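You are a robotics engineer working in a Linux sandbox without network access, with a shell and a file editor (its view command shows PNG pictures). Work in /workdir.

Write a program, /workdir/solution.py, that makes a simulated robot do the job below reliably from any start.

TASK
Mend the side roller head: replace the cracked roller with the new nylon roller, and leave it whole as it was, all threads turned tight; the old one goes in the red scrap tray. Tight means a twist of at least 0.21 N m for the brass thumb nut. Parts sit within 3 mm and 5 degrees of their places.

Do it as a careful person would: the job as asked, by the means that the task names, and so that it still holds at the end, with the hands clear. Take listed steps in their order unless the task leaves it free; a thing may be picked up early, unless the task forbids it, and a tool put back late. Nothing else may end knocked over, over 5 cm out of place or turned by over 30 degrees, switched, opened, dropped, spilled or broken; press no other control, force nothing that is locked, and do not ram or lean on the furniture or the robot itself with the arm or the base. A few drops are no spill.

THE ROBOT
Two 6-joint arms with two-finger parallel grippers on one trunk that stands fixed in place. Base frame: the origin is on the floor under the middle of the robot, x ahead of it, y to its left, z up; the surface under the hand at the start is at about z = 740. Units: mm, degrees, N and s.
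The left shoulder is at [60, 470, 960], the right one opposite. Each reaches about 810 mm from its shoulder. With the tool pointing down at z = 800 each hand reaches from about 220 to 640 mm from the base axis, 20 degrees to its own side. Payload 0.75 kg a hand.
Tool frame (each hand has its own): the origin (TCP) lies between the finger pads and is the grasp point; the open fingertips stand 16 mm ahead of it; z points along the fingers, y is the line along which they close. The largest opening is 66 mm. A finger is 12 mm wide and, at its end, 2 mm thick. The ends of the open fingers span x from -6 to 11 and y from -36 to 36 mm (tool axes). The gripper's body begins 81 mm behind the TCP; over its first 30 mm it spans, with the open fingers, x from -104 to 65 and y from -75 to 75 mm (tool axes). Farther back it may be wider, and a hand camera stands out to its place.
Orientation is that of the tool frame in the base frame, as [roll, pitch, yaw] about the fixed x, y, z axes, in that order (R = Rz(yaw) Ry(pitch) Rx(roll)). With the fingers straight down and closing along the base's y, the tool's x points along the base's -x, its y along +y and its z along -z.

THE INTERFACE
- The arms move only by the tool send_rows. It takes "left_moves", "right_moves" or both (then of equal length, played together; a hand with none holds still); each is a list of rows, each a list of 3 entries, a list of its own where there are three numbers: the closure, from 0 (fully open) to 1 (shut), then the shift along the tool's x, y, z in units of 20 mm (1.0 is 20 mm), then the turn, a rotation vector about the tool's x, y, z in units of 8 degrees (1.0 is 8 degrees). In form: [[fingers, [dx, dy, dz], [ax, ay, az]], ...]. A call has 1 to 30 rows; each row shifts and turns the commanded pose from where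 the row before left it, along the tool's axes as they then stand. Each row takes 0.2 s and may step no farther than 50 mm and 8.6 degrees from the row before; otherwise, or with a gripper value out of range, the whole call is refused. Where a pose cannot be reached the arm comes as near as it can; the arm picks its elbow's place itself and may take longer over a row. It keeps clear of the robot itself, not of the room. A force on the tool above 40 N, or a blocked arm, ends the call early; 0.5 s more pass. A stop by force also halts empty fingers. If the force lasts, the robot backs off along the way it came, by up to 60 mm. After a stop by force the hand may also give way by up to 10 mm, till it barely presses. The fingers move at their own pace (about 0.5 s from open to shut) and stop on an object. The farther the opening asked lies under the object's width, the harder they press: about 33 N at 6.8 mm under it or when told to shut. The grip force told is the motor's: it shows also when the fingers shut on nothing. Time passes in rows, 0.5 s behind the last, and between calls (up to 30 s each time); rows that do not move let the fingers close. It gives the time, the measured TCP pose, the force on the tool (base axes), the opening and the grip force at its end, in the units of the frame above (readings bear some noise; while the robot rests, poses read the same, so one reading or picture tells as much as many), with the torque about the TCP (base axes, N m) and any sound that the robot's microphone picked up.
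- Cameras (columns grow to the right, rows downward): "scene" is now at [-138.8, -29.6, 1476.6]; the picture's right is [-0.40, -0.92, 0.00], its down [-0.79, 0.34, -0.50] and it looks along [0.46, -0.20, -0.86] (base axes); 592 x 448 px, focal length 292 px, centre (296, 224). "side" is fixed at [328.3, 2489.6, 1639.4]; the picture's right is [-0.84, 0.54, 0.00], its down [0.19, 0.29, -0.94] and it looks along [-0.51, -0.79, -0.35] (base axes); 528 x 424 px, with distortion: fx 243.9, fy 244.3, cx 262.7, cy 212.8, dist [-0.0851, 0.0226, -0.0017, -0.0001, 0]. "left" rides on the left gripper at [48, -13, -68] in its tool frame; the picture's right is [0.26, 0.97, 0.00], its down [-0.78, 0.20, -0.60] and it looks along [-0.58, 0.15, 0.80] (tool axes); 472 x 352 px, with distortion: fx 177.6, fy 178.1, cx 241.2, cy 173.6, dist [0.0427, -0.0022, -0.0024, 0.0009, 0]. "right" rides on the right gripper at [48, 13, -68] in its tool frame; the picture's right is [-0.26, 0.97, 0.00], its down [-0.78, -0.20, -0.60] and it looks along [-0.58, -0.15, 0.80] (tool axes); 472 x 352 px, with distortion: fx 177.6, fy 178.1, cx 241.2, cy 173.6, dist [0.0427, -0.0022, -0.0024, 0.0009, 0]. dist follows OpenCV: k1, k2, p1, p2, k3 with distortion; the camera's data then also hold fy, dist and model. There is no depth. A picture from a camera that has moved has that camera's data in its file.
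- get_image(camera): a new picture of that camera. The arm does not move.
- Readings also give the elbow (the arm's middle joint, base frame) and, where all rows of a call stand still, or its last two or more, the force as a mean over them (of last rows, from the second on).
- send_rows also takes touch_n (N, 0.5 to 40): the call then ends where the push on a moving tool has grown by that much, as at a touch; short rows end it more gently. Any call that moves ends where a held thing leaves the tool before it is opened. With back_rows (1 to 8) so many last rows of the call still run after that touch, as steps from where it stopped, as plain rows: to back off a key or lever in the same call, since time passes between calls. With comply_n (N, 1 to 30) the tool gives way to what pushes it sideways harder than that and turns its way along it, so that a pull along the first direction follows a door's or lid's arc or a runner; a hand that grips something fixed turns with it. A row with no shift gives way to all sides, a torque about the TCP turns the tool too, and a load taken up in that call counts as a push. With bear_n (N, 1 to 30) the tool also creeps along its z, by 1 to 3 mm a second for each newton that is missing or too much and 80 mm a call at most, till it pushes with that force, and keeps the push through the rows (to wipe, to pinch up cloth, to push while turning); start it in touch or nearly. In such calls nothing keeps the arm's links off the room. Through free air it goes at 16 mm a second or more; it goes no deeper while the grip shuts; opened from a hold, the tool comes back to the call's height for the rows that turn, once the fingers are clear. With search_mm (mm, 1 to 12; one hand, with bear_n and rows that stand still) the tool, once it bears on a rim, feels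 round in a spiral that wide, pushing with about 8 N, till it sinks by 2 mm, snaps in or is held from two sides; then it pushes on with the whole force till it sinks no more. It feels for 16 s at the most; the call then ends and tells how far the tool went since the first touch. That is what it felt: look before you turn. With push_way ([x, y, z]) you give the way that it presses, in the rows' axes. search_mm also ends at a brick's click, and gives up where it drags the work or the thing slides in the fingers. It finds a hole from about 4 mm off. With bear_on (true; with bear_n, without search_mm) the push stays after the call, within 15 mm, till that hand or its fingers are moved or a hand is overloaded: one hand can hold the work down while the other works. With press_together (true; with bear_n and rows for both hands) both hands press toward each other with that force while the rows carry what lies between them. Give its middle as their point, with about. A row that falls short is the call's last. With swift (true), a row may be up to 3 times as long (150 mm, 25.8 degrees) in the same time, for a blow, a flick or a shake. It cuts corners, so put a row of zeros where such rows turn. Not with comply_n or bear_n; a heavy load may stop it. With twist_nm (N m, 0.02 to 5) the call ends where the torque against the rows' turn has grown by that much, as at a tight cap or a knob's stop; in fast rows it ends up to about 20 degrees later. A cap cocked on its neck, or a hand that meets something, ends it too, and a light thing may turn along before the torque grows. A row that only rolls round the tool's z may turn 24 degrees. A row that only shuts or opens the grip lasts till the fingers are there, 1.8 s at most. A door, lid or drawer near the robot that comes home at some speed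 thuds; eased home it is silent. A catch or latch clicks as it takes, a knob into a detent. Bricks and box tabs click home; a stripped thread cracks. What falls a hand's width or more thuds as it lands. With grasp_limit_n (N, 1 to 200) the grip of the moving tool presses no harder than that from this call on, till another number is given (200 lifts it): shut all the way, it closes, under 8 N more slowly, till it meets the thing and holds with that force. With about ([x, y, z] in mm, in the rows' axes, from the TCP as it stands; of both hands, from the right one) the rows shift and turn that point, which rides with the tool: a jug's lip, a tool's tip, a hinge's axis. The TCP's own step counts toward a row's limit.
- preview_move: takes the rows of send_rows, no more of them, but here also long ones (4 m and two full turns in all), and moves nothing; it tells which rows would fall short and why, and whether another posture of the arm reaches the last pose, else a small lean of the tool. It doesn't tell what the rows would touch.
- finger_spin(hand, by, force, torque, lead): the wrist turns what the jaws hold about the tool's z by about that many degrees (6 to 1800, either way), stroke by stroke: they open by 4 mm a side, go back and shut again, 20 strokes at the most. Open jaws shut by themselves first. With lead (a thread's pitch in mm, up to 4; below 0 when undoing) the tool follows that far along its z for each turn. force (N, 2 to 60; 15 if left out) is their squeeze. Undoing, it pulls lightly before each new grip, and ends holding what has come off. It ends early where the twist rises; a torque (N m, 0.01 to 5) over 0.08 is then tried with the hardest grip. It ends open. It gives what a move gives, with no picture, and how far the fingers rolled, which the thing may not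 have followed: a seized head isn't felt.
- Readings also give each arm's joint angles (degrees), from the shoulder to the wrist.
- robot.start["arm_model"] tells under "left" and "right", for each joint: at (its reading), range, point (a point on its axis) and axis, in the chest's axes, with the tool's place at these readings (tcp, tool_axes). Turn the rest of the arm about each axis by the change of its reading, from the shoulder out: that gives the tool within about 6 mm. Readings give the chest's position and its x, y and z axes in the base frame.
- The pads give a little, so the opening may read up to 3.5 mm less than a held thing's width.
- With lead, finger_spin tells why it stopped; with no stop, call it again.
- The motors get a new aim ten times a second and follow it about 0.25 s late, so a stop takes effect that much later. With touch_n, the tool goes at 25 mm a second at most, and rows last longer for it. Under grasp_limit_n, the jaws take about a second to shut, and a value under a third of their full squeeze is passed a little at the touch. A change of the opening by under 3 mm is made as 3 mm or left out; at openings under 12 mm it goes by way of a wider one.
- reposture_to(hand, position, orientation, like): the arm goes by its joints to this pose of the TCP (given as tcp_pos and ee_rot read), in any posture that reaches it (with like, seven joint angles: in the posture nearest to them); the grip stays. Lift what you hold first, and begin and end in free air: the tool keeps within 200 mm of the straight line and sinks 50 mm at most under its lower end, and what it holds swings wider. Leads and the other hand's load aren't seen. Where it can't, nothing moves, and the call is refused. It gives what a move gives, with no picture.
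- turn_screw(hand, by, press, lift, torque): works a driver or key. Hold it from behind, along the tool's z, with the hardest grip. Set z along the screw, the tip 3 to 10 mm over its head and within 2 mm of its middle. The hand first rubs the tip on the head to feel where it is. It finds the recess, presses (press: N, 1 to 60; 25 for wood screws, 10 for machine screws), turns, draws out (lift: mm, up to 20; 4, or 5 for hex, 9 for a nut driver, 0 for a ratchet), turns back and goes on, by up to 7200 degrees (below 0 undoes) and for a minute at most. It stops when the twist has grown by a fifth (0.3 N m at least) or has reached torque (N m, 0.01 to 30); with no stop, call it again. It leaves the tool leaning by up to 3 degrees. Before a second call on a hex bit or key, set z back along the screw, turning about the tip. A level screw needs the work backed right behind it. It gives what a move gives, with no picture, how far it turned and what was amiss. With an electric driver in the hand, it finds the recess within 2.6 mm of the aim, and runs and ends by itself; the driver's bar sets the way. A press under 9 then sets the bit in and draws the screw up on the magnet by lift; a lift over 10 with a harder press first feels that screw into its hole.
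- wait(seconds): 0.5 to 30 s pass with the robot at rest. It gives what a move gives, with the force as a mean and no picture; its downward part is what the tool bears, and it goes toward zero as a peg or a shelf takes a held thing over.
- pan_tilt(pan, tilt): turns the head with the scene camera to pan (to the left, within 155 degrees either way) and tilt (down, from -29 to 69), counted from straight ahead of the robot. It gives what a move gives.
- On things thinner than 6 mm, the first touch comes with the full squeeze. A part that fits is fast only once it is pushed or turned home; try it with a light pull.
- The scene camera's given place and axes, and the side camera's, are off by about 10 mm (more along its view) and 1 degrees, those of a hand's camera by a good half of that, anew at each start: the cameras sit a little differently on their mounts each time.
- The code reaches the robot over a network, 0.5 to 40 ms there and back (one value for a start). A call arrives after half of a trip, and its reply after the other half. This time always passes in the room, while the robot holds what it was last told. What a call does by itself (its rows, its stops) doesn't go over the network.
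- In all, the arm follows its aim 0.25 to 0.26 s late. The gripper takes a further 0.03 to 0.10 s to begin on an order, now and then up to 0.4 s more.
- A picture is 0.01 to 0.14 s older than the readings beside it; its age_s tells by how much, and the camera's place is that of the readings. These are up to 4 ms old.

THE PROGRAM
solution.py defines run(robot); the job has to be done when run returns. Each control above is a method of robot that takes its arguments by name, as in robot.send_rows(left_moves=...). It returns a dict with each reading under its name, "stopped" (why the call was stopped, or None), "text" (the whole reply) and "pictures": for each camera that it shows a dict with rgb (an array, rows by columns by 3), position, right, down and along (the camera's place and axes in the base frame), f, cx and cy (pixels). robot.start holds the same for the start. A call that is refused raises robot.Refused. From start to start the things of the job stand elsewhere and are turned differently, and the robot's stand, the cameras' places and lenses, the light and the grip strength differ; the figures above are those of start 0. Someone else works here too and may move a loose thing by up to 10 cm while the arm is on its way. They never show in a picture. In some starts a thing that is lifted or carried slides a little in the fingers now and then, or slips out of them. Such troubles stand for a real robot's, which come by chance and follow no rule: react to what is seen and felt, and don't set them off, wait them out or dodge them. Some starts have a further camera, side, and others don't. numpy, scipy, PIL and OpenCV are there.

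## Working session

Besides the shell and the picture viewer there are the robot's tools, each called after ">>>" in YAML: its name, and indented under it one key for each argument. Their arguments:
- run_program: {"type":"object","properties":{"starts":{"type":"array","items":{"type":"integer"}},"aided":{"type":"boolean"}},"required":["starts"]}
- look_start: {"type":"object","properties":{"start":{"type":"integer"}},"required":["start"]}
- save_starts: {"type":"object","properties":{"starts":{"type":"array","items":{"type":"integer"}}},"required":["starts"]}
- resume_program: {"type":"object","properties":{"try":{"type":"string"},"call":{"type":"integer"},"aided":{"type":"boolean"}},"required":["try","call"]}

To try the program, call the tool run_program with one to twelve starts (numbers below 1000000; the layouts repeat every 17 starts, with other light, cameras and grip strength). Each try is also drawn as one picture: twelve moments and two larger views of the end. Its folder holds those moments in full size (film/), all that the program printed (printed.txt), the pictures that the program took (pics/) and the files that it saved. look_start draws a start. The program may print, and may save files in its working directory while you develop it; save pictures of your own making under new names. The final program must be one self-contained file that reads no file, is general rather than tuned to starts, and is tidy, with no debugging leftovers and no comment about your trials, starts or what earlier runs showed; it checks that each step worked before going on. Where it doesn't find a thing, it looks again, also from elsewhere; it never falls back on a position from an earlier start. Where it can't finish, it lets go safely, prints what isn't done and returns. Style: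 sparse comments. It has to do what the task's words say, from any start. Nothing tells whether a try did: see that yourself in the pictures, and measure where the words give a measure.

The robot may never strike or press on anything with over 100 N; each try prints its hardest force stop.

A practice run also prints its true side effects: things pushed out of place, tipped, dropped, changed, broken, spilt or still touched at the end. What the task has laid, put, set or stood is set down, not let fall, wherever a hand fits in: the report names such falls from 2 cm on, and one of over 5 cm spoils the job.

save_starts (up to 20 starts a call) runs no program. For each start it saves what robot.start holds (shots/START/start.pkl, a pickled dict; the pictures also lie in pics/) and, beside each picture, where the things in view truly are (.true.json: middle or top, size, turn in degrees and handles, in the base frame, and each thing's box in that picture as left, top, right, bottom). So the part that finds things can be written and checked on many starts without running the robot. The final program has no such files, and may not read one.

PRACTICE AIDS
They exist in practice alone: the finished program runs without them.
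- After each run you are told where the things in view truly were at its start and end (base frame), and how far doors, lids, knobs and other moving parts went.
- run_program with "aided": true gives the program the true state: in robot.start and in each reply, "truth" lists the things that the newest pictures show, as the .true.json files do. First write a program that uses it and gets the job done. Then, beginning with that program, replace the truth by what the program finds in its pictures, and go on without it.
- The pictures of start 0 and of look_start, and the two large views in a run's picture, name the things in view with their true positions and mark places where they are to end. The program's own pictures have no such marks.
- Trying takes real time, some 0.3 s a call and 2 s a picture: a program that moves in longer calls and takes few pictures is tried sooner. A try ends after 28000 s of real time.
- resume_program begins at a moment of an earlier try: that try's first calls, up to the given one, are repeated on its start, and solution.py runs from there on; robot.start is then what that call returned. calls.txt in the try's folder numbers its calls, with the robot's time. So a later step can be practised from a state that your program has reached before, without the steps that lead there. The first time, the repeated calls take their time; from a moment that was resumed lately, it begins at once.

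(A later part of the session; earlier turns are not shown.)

```bash
cd /workdir; mkdir -p dev; cat > dev/base0.py <<'E'
import numpy as np, pickle, os, time
from scipy.spatial.transform import Rotation as Rot
np.set_printoptions(precision=2,suppress=True,linewidth=200)
LOG=[]
def pose(r,h):
    return np.array(r[h+'_tcp_pos'],float), Rot.from_euler('xyz',r[h+'_ee_rot'],degrees=True).as_matrix()
def down(yaw=0,lean=(0,0,0)):
    return Rot.from_rotvec(np.radians(lean)).as_matrix()@Rot.from_euler('z',yaw,degrees=True).as_matrix()@np.diag([-1.,1,-1])
class Bot:
    def __init__(s,robot):
        s.r=robot; s.last=robot.start; s.g={'left':0.,'right':0.}
        s.cmd={h:pose(s.last,h) for h in('left','right')}
        LOG.append(('start',{},robot.start))
    def call(s,name,**k):
        r=getattr(s.r,name)(**k)
        LOG.append((name,k,r))
        if 'left_tcp_pos' in r: s.last=r
        return r
    def rows(s,h,p,R,step=25,ang=7,hold=0):
        p0,R0=s.cmd[h]
        rv=Rot.from_matrix(R0.T@R).as_rotvec()
        n=int(max(1,np.ceil(np.linalg.norm(p-p0)/step),np.ceil(np.degrees(np.linalg.norm(rv))/ang)))
        out=[];Rc=R0
        for i in range(n):
            out.append([s.g[h],(Rc.T@(p-p0)/n/20).tolist(),(np.degrees(rv)/n/8).tolist()])
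            Rc=Rc@Rot.from_rotvec(rv/n).as_matrix()
        return out+[[s.g[h],[0,0,0],[0,0,0]]]*hold
    def go(s,h,p,R,step=25,hold=2,**k):
        p=np.array(p,float)
        rows=s.rows(h,p,R,step,hold=hold)
        for i in range(0,len(rows),30):
            r=s.call('send_rows',**{h+'_moves':rows[i:i+30]},**k)
        s.cmd[h]=(p,R)
        q,Q=pose(r,h)
        print('go',h,p,'err',q-p,np.degrees(Rot.from_matrix(Q@R.T).as_rotvec()),'F',r[h+'_ft_force'],r[h+'_moment'],r['stopped'],r['time_s'])
        return r
    def grip(s,h,g,**k):
        s.g[h]=g
        r=s.call('send_rows',**{h+'_moves':[[g,[0,0,0],[0,0,0]]]*3},**k)
        print('grip',h,g,r[h+'_width'],r[h+'_gripper_force'])
        return r
    def pic(s,h):
        return s.call('get_image',camera=h)
def save():
    pickle.dump(LOG,open('log.pkl','wb'))
E
cat dev/base0.py > solution.py; cat >> solution.py <<'E'
def run(robot):
    print(os.getcwd(), os.listdir('.'), [a for a in dir(robot) if not a.startswith('__')])
    b=Bot(robot)
    try:
        r=b.call('preview_move',right_moves=[[0,[0,0,0],[0,0,0]]]); print(r)
        r=b.call('preview_move',right_moves=[[0,[-20,0,0],[0,0,0]]]); print(r)
        r=b.go('left',[280,250,1050],down()); print(r['text']); print(r.keys(), r['pictures'].keys())
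        r=b.pic('right'); print(r['text']); print(r.keys())
        for g in (0.25,0.5,0.75,1,0):
            b.grip('right',g); b.pic('right')
        for p,yaw in (([420,-105,960],0),([450,-105,920],0),([450,-105,890],0),([450,-105,890],45),([450,-105,890],90),([450,-105,890],-45),([450,-105,890],-90),([450,-105,900],0),([420,-50,900],0)):
            b.go('right',p,down(yaw)); b.pic('right')
        b.go('right',[380,-60,900],down(0,(0,-30,0))); b.pic('right')
        b.go('right',[380,-60,830],down(0,(0,-30,0))); b.pic('right')
        b.go('right',[350,-60,820],down(0,(0,-45,0))); b.pic('right')
        b.go('right',[380,-200,950],down(0)); b.pic('right')
        for p,yaw in (([344,52,950],0),([344,52,850],0),([344,52,815],0),([330,52,815],0)):
            b.go('left',p,down(yaw)); b.pic('left')
    finally:
        save()
E
```

```text
(no output)
```

>>> run_program:
  starts: [0]
  aided: true

```text
start 0: the program ran to its end; ended at 46 s after 48 calls; force stops 0; side effects: none; picture: runs/002_start0/film.png
truly, at the start (base frame, mm): nylon roller middle [450.0, 65.0, 784.0], turned -90.0 degrees; steel roller middle [450.0, 65.0, 818.0], turned -90.0 degrees; nylon roller middle [344.0, 52.0, 760.0], turned 110.0 degrees; steel roller middle [450.0, -20.0, 818.0], turned -90.0 degrees; nylon roller middle [450.0, -105.0, 784.0], turned -90.0 degrees; steel roller middle [450.0, -105.0, 818.0], turned -90.0 degrees; tie bar middle [450.0, -20.0, 839.0], turned -90.0 degrees; brass thumb nut middle [450.0, 65.0, 853.0], turned -90.0 degrees; brass thumb nut middle [450.0, -105.0, 853.0], turned -90.0 degrees; cracked roller middle [450.0, -20.0, 784.0], turned -90.0 degrees; former scrap top [465.0, -295.0, 744.0], turned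 -90.0 degrees; red scrap tray middle [465.0, -295.0, 755.0], turned -90.0 degrees; roller leaflet middle [774.0, -105.0, 873.0], turned -80.0 degrees
truly, at the end (base frame, mm): nylon roller middle [450.0, 65.0, 784.0], turned -90.0 degrees; steel roller middle [450.0, 65.0, 818.0], turned -90.0 degrees; nylon roller middle [344.0, 52.0, 760.0], turned 110.0 degrees; steel roller middle [450.0, -20.0, 818.0], turned -90.0 degrees; nylon roller middle [450.0, -105.0, 784.0], turned -90.0 degrees; steel roller middle [450.0, -105.0, 818.0], turned -90.0 degrees; tie bar middle [450.0, -20.0, 839.0], turned -90.0 degrees; brass thumb nut middle [450.0, 65.0, 853.0], turned -90.0 degrees; brass thumb nut middle [450.0, -105.0, 853.0], turned -90.0 degrees; cracked roller middle [450.0, -20.0, 784.0], turned -90.0 degrees; former scrap top [465.0, -295.0, 744.0], turned -90.0 degrees; red scrap tray middle [465.0, -295.0, 755.0], turned -90.0 degrees; hose spigot middle [433.0, 386.0, 765.0], turned -90.0 degrees; black thumb nut middle [510.0, 386.0, 756.0], turned 90.0 degrees; vent cap middle [573.0, 386.0, 757.0], turned 90.0 degrees; roller leaflet middle [774.0, -105.0, 873.0], turned -80.0 degrees
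, 'left_gripper_force', 'left_joint angles', 'left_elbow', 'right_tcp_pos', 'right_ee_rot', 'right_ft_force', 'right_mean force', 'right_moment', 'right_width', 'right_gripper_force', 'right_joint angles', 'right_elbow', "left joints allow a turn about the tool's z of", 'chest position', 'chest axes', 'head pan, tilt', 'truth', 'pictures']) dict_keys([])
taken
dict_keys(['stopped', 'text', 'taken', 'truth', 'pictures'])
grip right 0.25 50.0 0.1
grip right 0.5 33.0 0.0
grip right 0.75 17.0 0.1
grip right 1 0.0 25.3
grip right 0 65.8 0.1
go right [ 420. -105.  960.] err [-0.5 -1.6  0.7] [-0.3 -0.   0.1] F [-3.7, -3.9, -0.9] [0.05, -0.09, 0.02] None 11.6
go right [ 450. -105.  920.] err [-1.9 -2.2  1.1] [-0.4  0.2 -0.2] F [-4.0, -3.8, -0.2] [-0.06, -0.01, 0.02] None 12.9
go right [ 450. -105.  890.] err [1.4 0.6 5.5] [ 0.1 -0.4 -0.1] F [1.4, 0.6, 1.9] [-0.02, 0.05, -0.02] None 14.2
go right [ 450. -105.  890.] err [ 1.2 -0.2  1.5] [-0.07 -0.35 -0.3 ] F [2.1, 1.6, 1.1] [-0.03, 0.09, 0.01] None 16.6
go right [ 450. -105.  890.] err [ 1.3 -0.5  0.9] [-0.1 -0.4 -0.4] F [0.2, 0.3, 0.2] [-0.05, 0.03, -0.02] None 18.9
go right [ 450. -105.  890.] err [1.1 0.  0.9] [-0.07 -0.35  0.3 ] F [1.0, 0.5, 0.5] [-0.01, 0.02, -0.04] None 23.8
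go right [ 450. -105.  890.] err [ 0.7 -0.1  0.7] [-0.2 -0.2  0.2] F [1.3, 0.8, 0.4] [-0.03, 0.03, -0.01] None 26.2
go right [ 450. -105.  900.] err [-0.1 -1.  -3.3] [-0.6  0.3 -0.4] F [-3.1, -3.3, -0.9] [0.05, -0.11, 0.01] None 29.7
go right [420. -50. 900.] err [-0.8 -1.5  0.9] [-0.2 -0.1  0.1] F [-3.5, -5.0, -0.5] [0.09, -0.06, -0.01] None 31.2
go right [380. -60. 900.] err [ 1.9 -0.8 -8.2] [-1.04  0.19  0.  ] F [2.5, 3.7, -0.9] [0.02, 0.03, -0.03] None 33.1
go right [380. -60. 830.] err [ 3.2 -0.4  6.6] [ 0.26 -0.6  -0.25] F [0.4, -0.1, 1.3] [-0.08, 0.05, -0.09] None 34.7
go right [350. -60. 820.] err [2.6 4.1 5.3] [ 0.63 -0.4   0.24] F [0.1, 0.9, 0.9] [0.07, 0.06, 0.02] None 36.2
go right [ 380. -200.  950.] err [-2.  -0.2 -7.5] [-0.7  0.8  0. ] F [-0.8, 0.1, -1.8] [0.03, -0.09, 0.03] None 38.7
go left [344.  52. 950.] err [-1.   1.1  1.1] [-0.3  0.2 -0.2] F [-2.5, 3.7, -1.9] [-0.11, 0.01, -0.01] None 41.7
go left [344.  52. 850.] err [ 0.  -1.2  5.9] [-0.5  0.  -0.1] F [-0.2, -0.6, 1.4] [0.07, 0.1, 0.03] None 43.4
go left [344.  52. 815.] err [-0.3 -1.1  5.5] [-0.4  0.1 -0.1] F [-0.3, 0.8, 1.4] [0.06, 0.06, 0.04] None 44.7
go left [330.  52. 815.] err [-0.1  0.6 -4.9] [ 0.6  0.7 -0.2] F [2.4, -3.9, -1.8] [0.1, 0.11, 0.02] None 45.9
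```

```bash
cd /workdir; ls -la runs/002_start0 runs/002_start0/pics | head -60; head -c 6000 runs/002_start0/printed.txt; cat runs/002_start0/calls.txt | head -20
```

```text
runs/002_start0:
total 14808
drwxr-xr-x 4 agent agent     4096 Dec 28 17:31 .
drwxr-xr-x 3 agent agent     4096 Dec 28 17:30 ..
-rw-r--r-- 1 agent agent      943 Jan  1  1970 calls.txt
drwxr-xr-x 2 agent agent     4096 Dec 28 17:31 film
-rw-r--r-- 1 agent agent  1013348 Jan  1  1970 film.png
-rw-r--r-- 1 agent agent 14113162 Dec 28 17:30 log.pkl
drwxr-xr-x 2 agent agent     4096 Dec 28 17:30 pics
-rw-r--r-- 1 agent agent     7794 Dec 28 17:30 printed.txt
-rw-r--r-- 1 agent agent     3208 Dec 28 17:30 solution.py

runs/002_start0/pics:
total 7216
drwxr-xr-x 2 agent agent   4096 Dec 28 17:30 .
drwxr-xr-x 4 agent agent   4096 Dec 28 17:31 ..
-rw-r--r-- 1 agent agent    271 Jan  1  1970 000_left.json
-rw-r--r-- 1 agent agent 232414 Jan  1  1970 000_left.png
-rw-r--r-- 1 agent agent    277 Jan  1  1970 000_right.json
-rw-r--r-- 1 agent agent 268641 Jan  1  1970 000_right.png
-rw-r--r-- 1 agent agent    197 Jan  1  1970 000_scene.json
-rw-r--r-- 1 agent agent 425272 Jan  1  1970 000_scene.png
-rw-r--r-- 1 agent agent    276 Jan  1  1970 000_side.json
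-rw-r--r-- 1 agent agent 331081 Jan  1  1970 000_side.png
-rw-r--r-- 1 agent agent    277 Jan  1  1970 004_right.json
-rw-r--r-- 1 agent agent 268707 Jan  1  1970 004_right.png
-rw-r--r-- 1 agent agent    277 Jan  1  1970 006_right.json
-rw-r--r-- 1 agent agent 265695 Jan  1  1970 006_right.png
-rw-r--r-- 1 agent agent    276 Jan  1  1970 009_right.json
-rw-r--r-- 1 agent agent 263194 Jan  1  1970 009_right.png
-rw-r--r-- 1 agent agent    273 Jan  1  1970 011_right.json
-rw-r--r-- 1 agent agent 258630 Jan  1  1970 011_right.png
-rw-r--r-- 1 agent agent    275 Jan  1  1970 013_right.json
-rw-r--r-- 1 agent agent 251839 Jan  1  1970 013_right.png
-rw-r--r-- 1 agent agent    276 Jan  1  1970 015_right.json
-rw-r--r-- 1 agent agent 269116 Jan  1  1970 015_right.png
-rw-r--r-- 1 agent agent    277 Jan  1  1970 018_right.json
-rw-r--r-- 1 agent agent 271118 Jan  1  1970 018_right.png
-rw-r--r-- 1 agent agent    274 Jan  1  1970 020_right.json
-rw-r--r-- 1 agent agent 269595 Jan  1  1970 020_right.png
-rw-r--r-- 1 agent agent    271 Jan  1  1970 022_right.json
-rw-r--r-- 1 agent agent 268839 Jan  1  1970 022_right.png
-rw-r--r-- 1 agent agent    276 Jan  1  1970 024_right.json
-rw-r--r-- 1 agent agent 268952 Jan  1  1970 024_right.png
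-rw-r--r-- 1 agent agent    276 Jan  1  1970 027_right.json
-rw-r--r-- 1 agent agent 266969 Jan  1  1970 027_right.png
-rw-r--r-- 1 agent agent    274 Jan  1  1970 030_right.json
-rw-r--r-- 1 agent agent 261354 Jan  1  1970 030_right.png
-rw-r--r-- 1 agent agent    277 Jan  1  1970 032_right.json
-rw-r--r-- 1 agent agent 254748 Jan  1  1970 032_right.png
-rw-r--r-- 1 agent agent    275 Jan  1  1970 035_right.json
-rw-r--r-- 1 agent agent 268336 Jan  1  1970 035_right.png
-rw-r--r-- 1 agent agent    274 Jan  1  1970 037_right.json
-rw-r--r-- 1 agent agent 269731 Jan  1  1970 037_right.png
-rw-r--r-- 1 agent agent    275 Jan  1  1970 039_right.json
-rw-r--r-- 1 agent agent 274475 Jan  1  1970 039_right.png
-rw-r--r-- 1 agent agent    274 Jan  1  1970 041_right.json
-rw-r--r-- 1 agent agent 269693 Jan  1  1970 041_right.png
-rw-r--r-- 1 agent agent    274 Jan  1  1970 044_right.json
-rw-r--r-- 1 agent agent 267989 Jan  1  1970 044_right.png
/workdir/runs/002_start0 ['.link', 'solution.py', 'printed.txt', 'pics'] ['Refused', '_answer', '_n', 'start']
{'stopped': None, 'text': 'every row is in reach', 'every row is in reach': '', 'truth': [{'name': 'nylon roller', 'centre': [450.0, 65.0, 784.0], 'size': [56.0, 56.0, 40.0], 'yaw': -90.0, 'tilt': 0, 'foot_top_z': [764.0, 804.0]}, {'name': 'steel roller', 'centre': [450.0, 65.0, 818.0], 'size': [46.0, 46.0, 28.0], 'yaw': -90.0, 'tilt': 0, 'foot_top_z': [804.0, 832.0]}, {'name': 'nylon roller', 'centre': [344.0, 52.0, 760.0], 'size': [56.0, 56.0, 40.0], 'yaw': 110.0, 'tilt': 0, 'foot_top_z': [740.0, 780.0]}, {'name': 'steel roller', 'centre': [450.0, -20.0, 818.0], 'size': [46.0, 46.0, 28.0], 'yaw': -90.0, 'tilt': 0, 'foot_top_z': [804.0, 832.0]}, {'name': 'nylon roller', 'centre': [450.0, -105.0, 784.0], 'size': [56.0, 56.0, 40.0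], 'yaw': -90.0, 'tilt': 0, 'foot_top_z': [764.0, 804.0]}, {'name': 'steel roller', 'centre': [450.0, -105.0, 818.0], 'size': [46.0, 46.0, 28.0], 'yaw': -90.0, 'tilt': 0, 'foot_top_z': [804.0, 832.0]}, {'name': 'tie bar', 'centre': [450.0, -20.0, 839.0], 'size': [220.0, 28.0, 12.0], 'yaw': -90.0, 'tilt': 0, 'foot_top_z': [833.0, 845.0]}, {'name': 'brass thumb nut', 'centre': [450.0, 65.0, 853.0], 'size': [30.0, 30.0, 16.0], 'yaw': -90.0, 'tilt': 0, 'foot_top_z': [845.0, 861.0]}, {'name': 'brass thumb nut', 'centre': [450.0, -105.0, 853.0], 'size': [30.0, 30.0, 16.0], 'yaw': -90.0, 'tilt': 0, 'foot_top_z': [845.0, 861.0]}, {'name': 'cracked roller', 'centre': [450.0, -20.0, 784.0], 'size': [56.0, 56.0, 40.0], 'yaw': -90.0, 'tilt': 0, 'foot_top_z': [764.0, 804.0]}, {'name': 'former scrap', 'top': [465.0, -295.0, 744.0], 'size': [134.0, 114.0], 'yaw': -90.0}, {'name': 'red scrap tray', 'centre': [465.0, -295.0, 755.0], 'size': [140.0, 120.0, 30.0], 'yaw': -90.0, 'tilt': 0, 'foot_top_z': [740.0, 770.0]}, {'name': 'roller leaflet', 'centre': [774.0, -105.0, 873.0], 'size': [420.0, 193.0, 265.0], 'yaw': -80.0, 'tilt': 0, 'foot_top_z': [740.0, 1005.0]}], 'pictures': {}}
{'stopped': None, 'text': 'right hand would fall short: row 1 (row 1: the arm is stretched; short by 259.0 mm and 0.0 degrees; no clear posture reaches the last pose from here)', 'right hand would fall short': 'row 1 (row 1: the arm is stretched; short by 259.0 mm and 0.0 degrees; no clear posture reaches the last pose from here)', 'truth': [{'name': 'nylon roller', 'centre': [450.0, 65.0, 784.0], 'size': [56.0, 56.0, 40.0], 'yaw': -90.0, 'tilt': 0, 'foot_top_z': [764.0, 804.0]}, {'name': 'steel roller', 'centre': [450.0, 65.0, 818.0], 'size': [46.0, 46.0, 28.0], 'yaw': -90.0, 'tilt': 0, 'foot_top_z': [804.0, 832.0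]}, {'name': 'nylon roller', 'centre': [344.0, 52.0, 760.0], 'size': [56.0, 56.0, 40.0], 'yaw': 110.0, 'tilt': 0, 'foot_top_z': [740.0, 780.0]}, {'name': 'steel roller', 'centre': [450.0, -20.0, 818.0], 'size': [46.0, 46.0, 28.0], 'yaw': -90.0, 'tilt': 0, 'foot_top_z': [804.0, 832.0]}, {'name': 'nylon roller', 'centre': [450.0, -105.0, 784.0], 'size': [56.0, 56.0, 40.0], 'yaw': -90.0, 'tilt': 0, 'foot_top_z': [764.0, 804.0]}, {'name': 'steel roller', 'centre': [450.0, -105.0, 818.0], 'size': [46.0, 46.0, 28.0], 'yaw': -90.0, 'tilt': 0, 'foot_top_z': [804.0, 832.0]}, {'name': 'tie bar', 'centre': [450.0, -20.0, 839.0], 'size': [220.0, 28.0, 12.0], 'yaw': -90.0, 'tilt': 0, 'foot_top_z': [833.0, 845.0]}, {'name': 'brass thumb nut', 'centre': [450.0, 65.0, 853.0], 'size': [30.0, 30.0, 16.0], 'yaw': -90.0, 'tilt': 0, 'foot_top_z': [845.0, 861.0]}, {'name': 'brass thumb nut', 'centre': [450.0, -105.0, 853.0], 'size': [30.0, 30.0, 16.0], 'yaw': -90.0, 'tilt': 0, 'foot_top_z': [845.0, 861.0]}, {'name': 'cracked roller', 'centre': [450.0, -20.0, 784.0], 'size': [56.0, 56.0, 40.0], 'yaw': -90.0, 'tilt': 0, 'foot_top_z': [764.0, 804.0]}, {'name': 'former scrap', 'top': [465.0, -295.0, 744.0], 'size': [134.0, 114.0], 'yaw': -90.0}, {'name': 'red scrap tray', 'centre': [465.0, -295.0, 755.0], 'size': [140.0, 120.0, 30.0], 'yaw': -90.0, 'tilt': 0, 'foot_top_z': [740.0, 770.0]}, {'name': 'roller leaflet', 'centre': [774.0, -105.0, 873.0], 'size': [420.0, 193.0, 265.0], 'yaw': -80.0, 'tilt': 0, 'foot_top_z': [740.0, 1005.0]}], 'pictures': {}}
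go left [ 280.  250. 1050.] err [-0.6 -0.9 -0.8] [ 0.1  0.4 -0.1] F [1.7, -2.4, 0.7] [0.1, 0.11, -0.01] None 2.6
time_s: 2.6
left_tcp_pos: [279.4, 249.1, 1049.2]
left_ee_rot: [179.9, -0.4, 179.9]
left_ft_force: [1.7, -2.4, 0.7]
left_mean force: [1.83, -1.97, 0.97]
left_moment: [0.1, 0.11, -0.01]
left_width: 66.0
left_gripper_force: 0.1
left_joint angles: [45.0, -8.8, 0.0, 101.9, 0.3, 87.3, 44.8]
left_elbow: [68.9, 461.1, 1266.1]
right_tcp_pos: [410.5, -229.4, 1012.8]
right_ee_rot: [-179.5, -0.7, -179.8]
right_ft_force: [-1.0, -0.7, -0.2]
right_mean force: [-0.62, -0.44, -0.82]
right_moment: [0.04, -0.04, 0.01]
right_width: 66.0
right_gripper_force: 0.1
right_joint angles: [34.5, 13.7, 0.0, 81.0, 0.0, 86.2, 34.2]
right_elbow: [166.0, -397.1, 1236.9]
left joints allow a turn about the tool's z of: [220.0, -130.0]
chest position: [-0.0, -0.0, 960.0]
chest axes: [[1.0, 0.0, 0.0], [0.0, 1.0, 0.0], [0.0, 0.0, 1.0]]
head pan, tilt: [-23.5, 59.9]
dict_keys(['stopped', 'text', 'time_s', 'left_tcp_pos', 'left_ee_rot', 'left_ft_force', 'left_mean force', 'left_moment', 'left_width', 'left_gripper_force', 'left_joint angles', 'left_elbow', 'right_tcp_pos', 'right_ee_rot', 'right_ft_force', 'right_mean force', 'right_moment', 'right_width', 'right_gripper_force', 'right_joint angles', 'right_elbow', "left joints allow a turn about the tool's z of", 'chest position', 'chest axes', 'head pan, tilt', 'truth', 'pictures']) dict_keys([])
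taken
dict_keys(['stopped', 'text', 'taken', 'truth', 'pictures'])
grip right 0.25 50.0 0.1
grip right 0.5 33.0 0.0
grip right 0.75 17.0 0.1
grip right 1 0.0 25.3
grip right 0 65.8 0.1
go right [ 420. -105.  960.] err [-0.5 -1.6  0.7] [-0.3 -0.   0.1] F [-3.7, -3.9, -0.9] [0.05, -0.09, 0.02] None 11.6
go right [ 450. -105.  920.] err [-1.9 -2.2  11 0.1 s preview_move
2 0.1 s preview_move
3 2.6 s send_rows
4 2.6 s get_image
5 3.9 s send_rows
6 3.9 s get_image
7 5.2 s send_rows
8 5.2 s get_image
9 6.6 s send_rows
10 6.6 s get_image
11 7.9 s send_rows
12 7.9 s get_image
13 9.4 s send_rows
14 9.4 s get_image
15 11.6 s send_rows
16 11.6 s get_image
17 12.9 s send_rows
18 12.9 s get_image
19 14.2 s send_rows
20 14.2 s get_image
```

```bash
cd /workdir; cat > dev/sheet.py <<'E'
import sys,pickle,numpy as np
from PIL import Image,ImageDraw
def pics(run):
    L=pickle.load(open(f'runs/{run}/log.pkl','rb'))
    out=[];last=None
    for i,(n,k,r) in enumerate(L):
        if 'left_tcp_pos' in r: last=r
        if n=='get_image':
            for c,p in r['pictures'].items(): out.append((i,c,p,last))
    return out
def sheet(ims,name,cols=4,scale=1,labels=None):
    h,w=ims[0].shape[:2]; w=int(w*scale);h=int(h*scale)
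    rows=(len(ims)+cols-1)//cols
    W=Image.new('RGB',(w*cols,h*rows))
    for j,im in enumerate(ims):
        I=Image.fromarray(im).resize((w,h),Image.BICUBIC)
        ImageDraw.Draw(I).text((3,3),str(labels[j] if labels else j),fill=(255,255,0))
        W.paste(I,((j%cols)*w,(j//cols)*h))
    W.save(name)
if __name__=='__main__':
    P=pics(sys.argv[1])
    idx=eval(sys.argv[2]) if len(sys.argv)>2 else range(len(P))
    idx=[i for i in idx if i<len(P)]
    sheet([P[i][2]['rgb'] for i in idx],'tmp/sheet.png',int(sys.argv[3]) if len(sys.argv)>3 else 4,float(sys.argv[4]) if len(sys.argv)>4 else 1,idx)
    print(len(P))
E
python3 dev/sheet.py 002_start0 "range(23)" 5 0.85
```

```text
23
```

View /workdir/tmp/sheet.png

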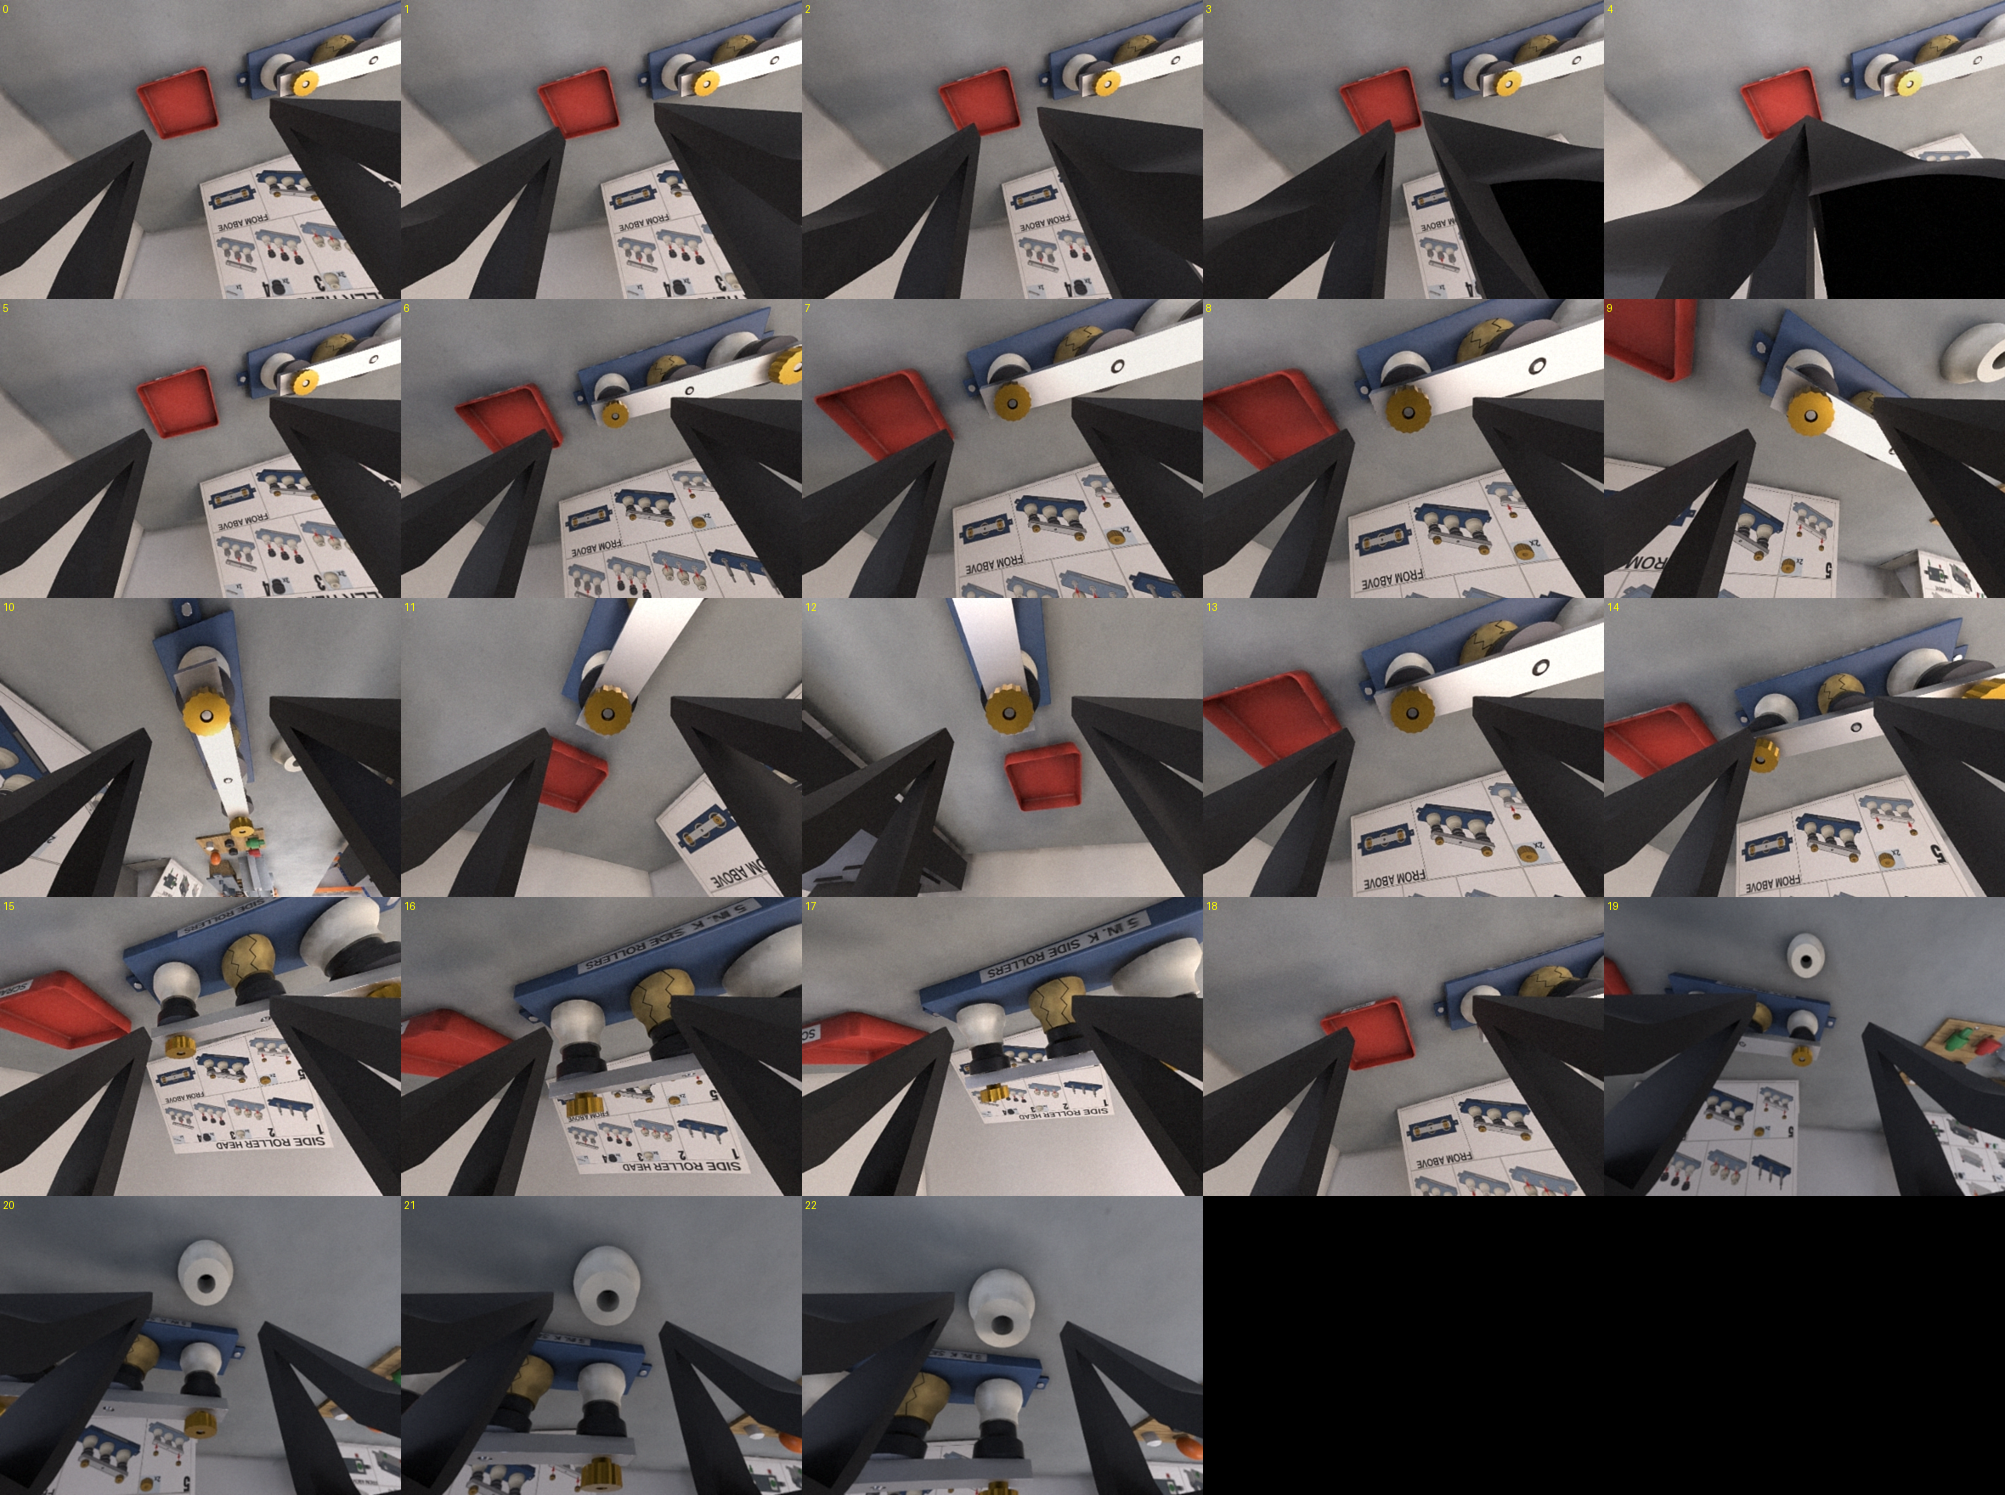

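```bash
cd /workdir; python3 dev/sheet.py 002_start0 "[8,10,16,22]" 2 2.1
```

```text
23
```

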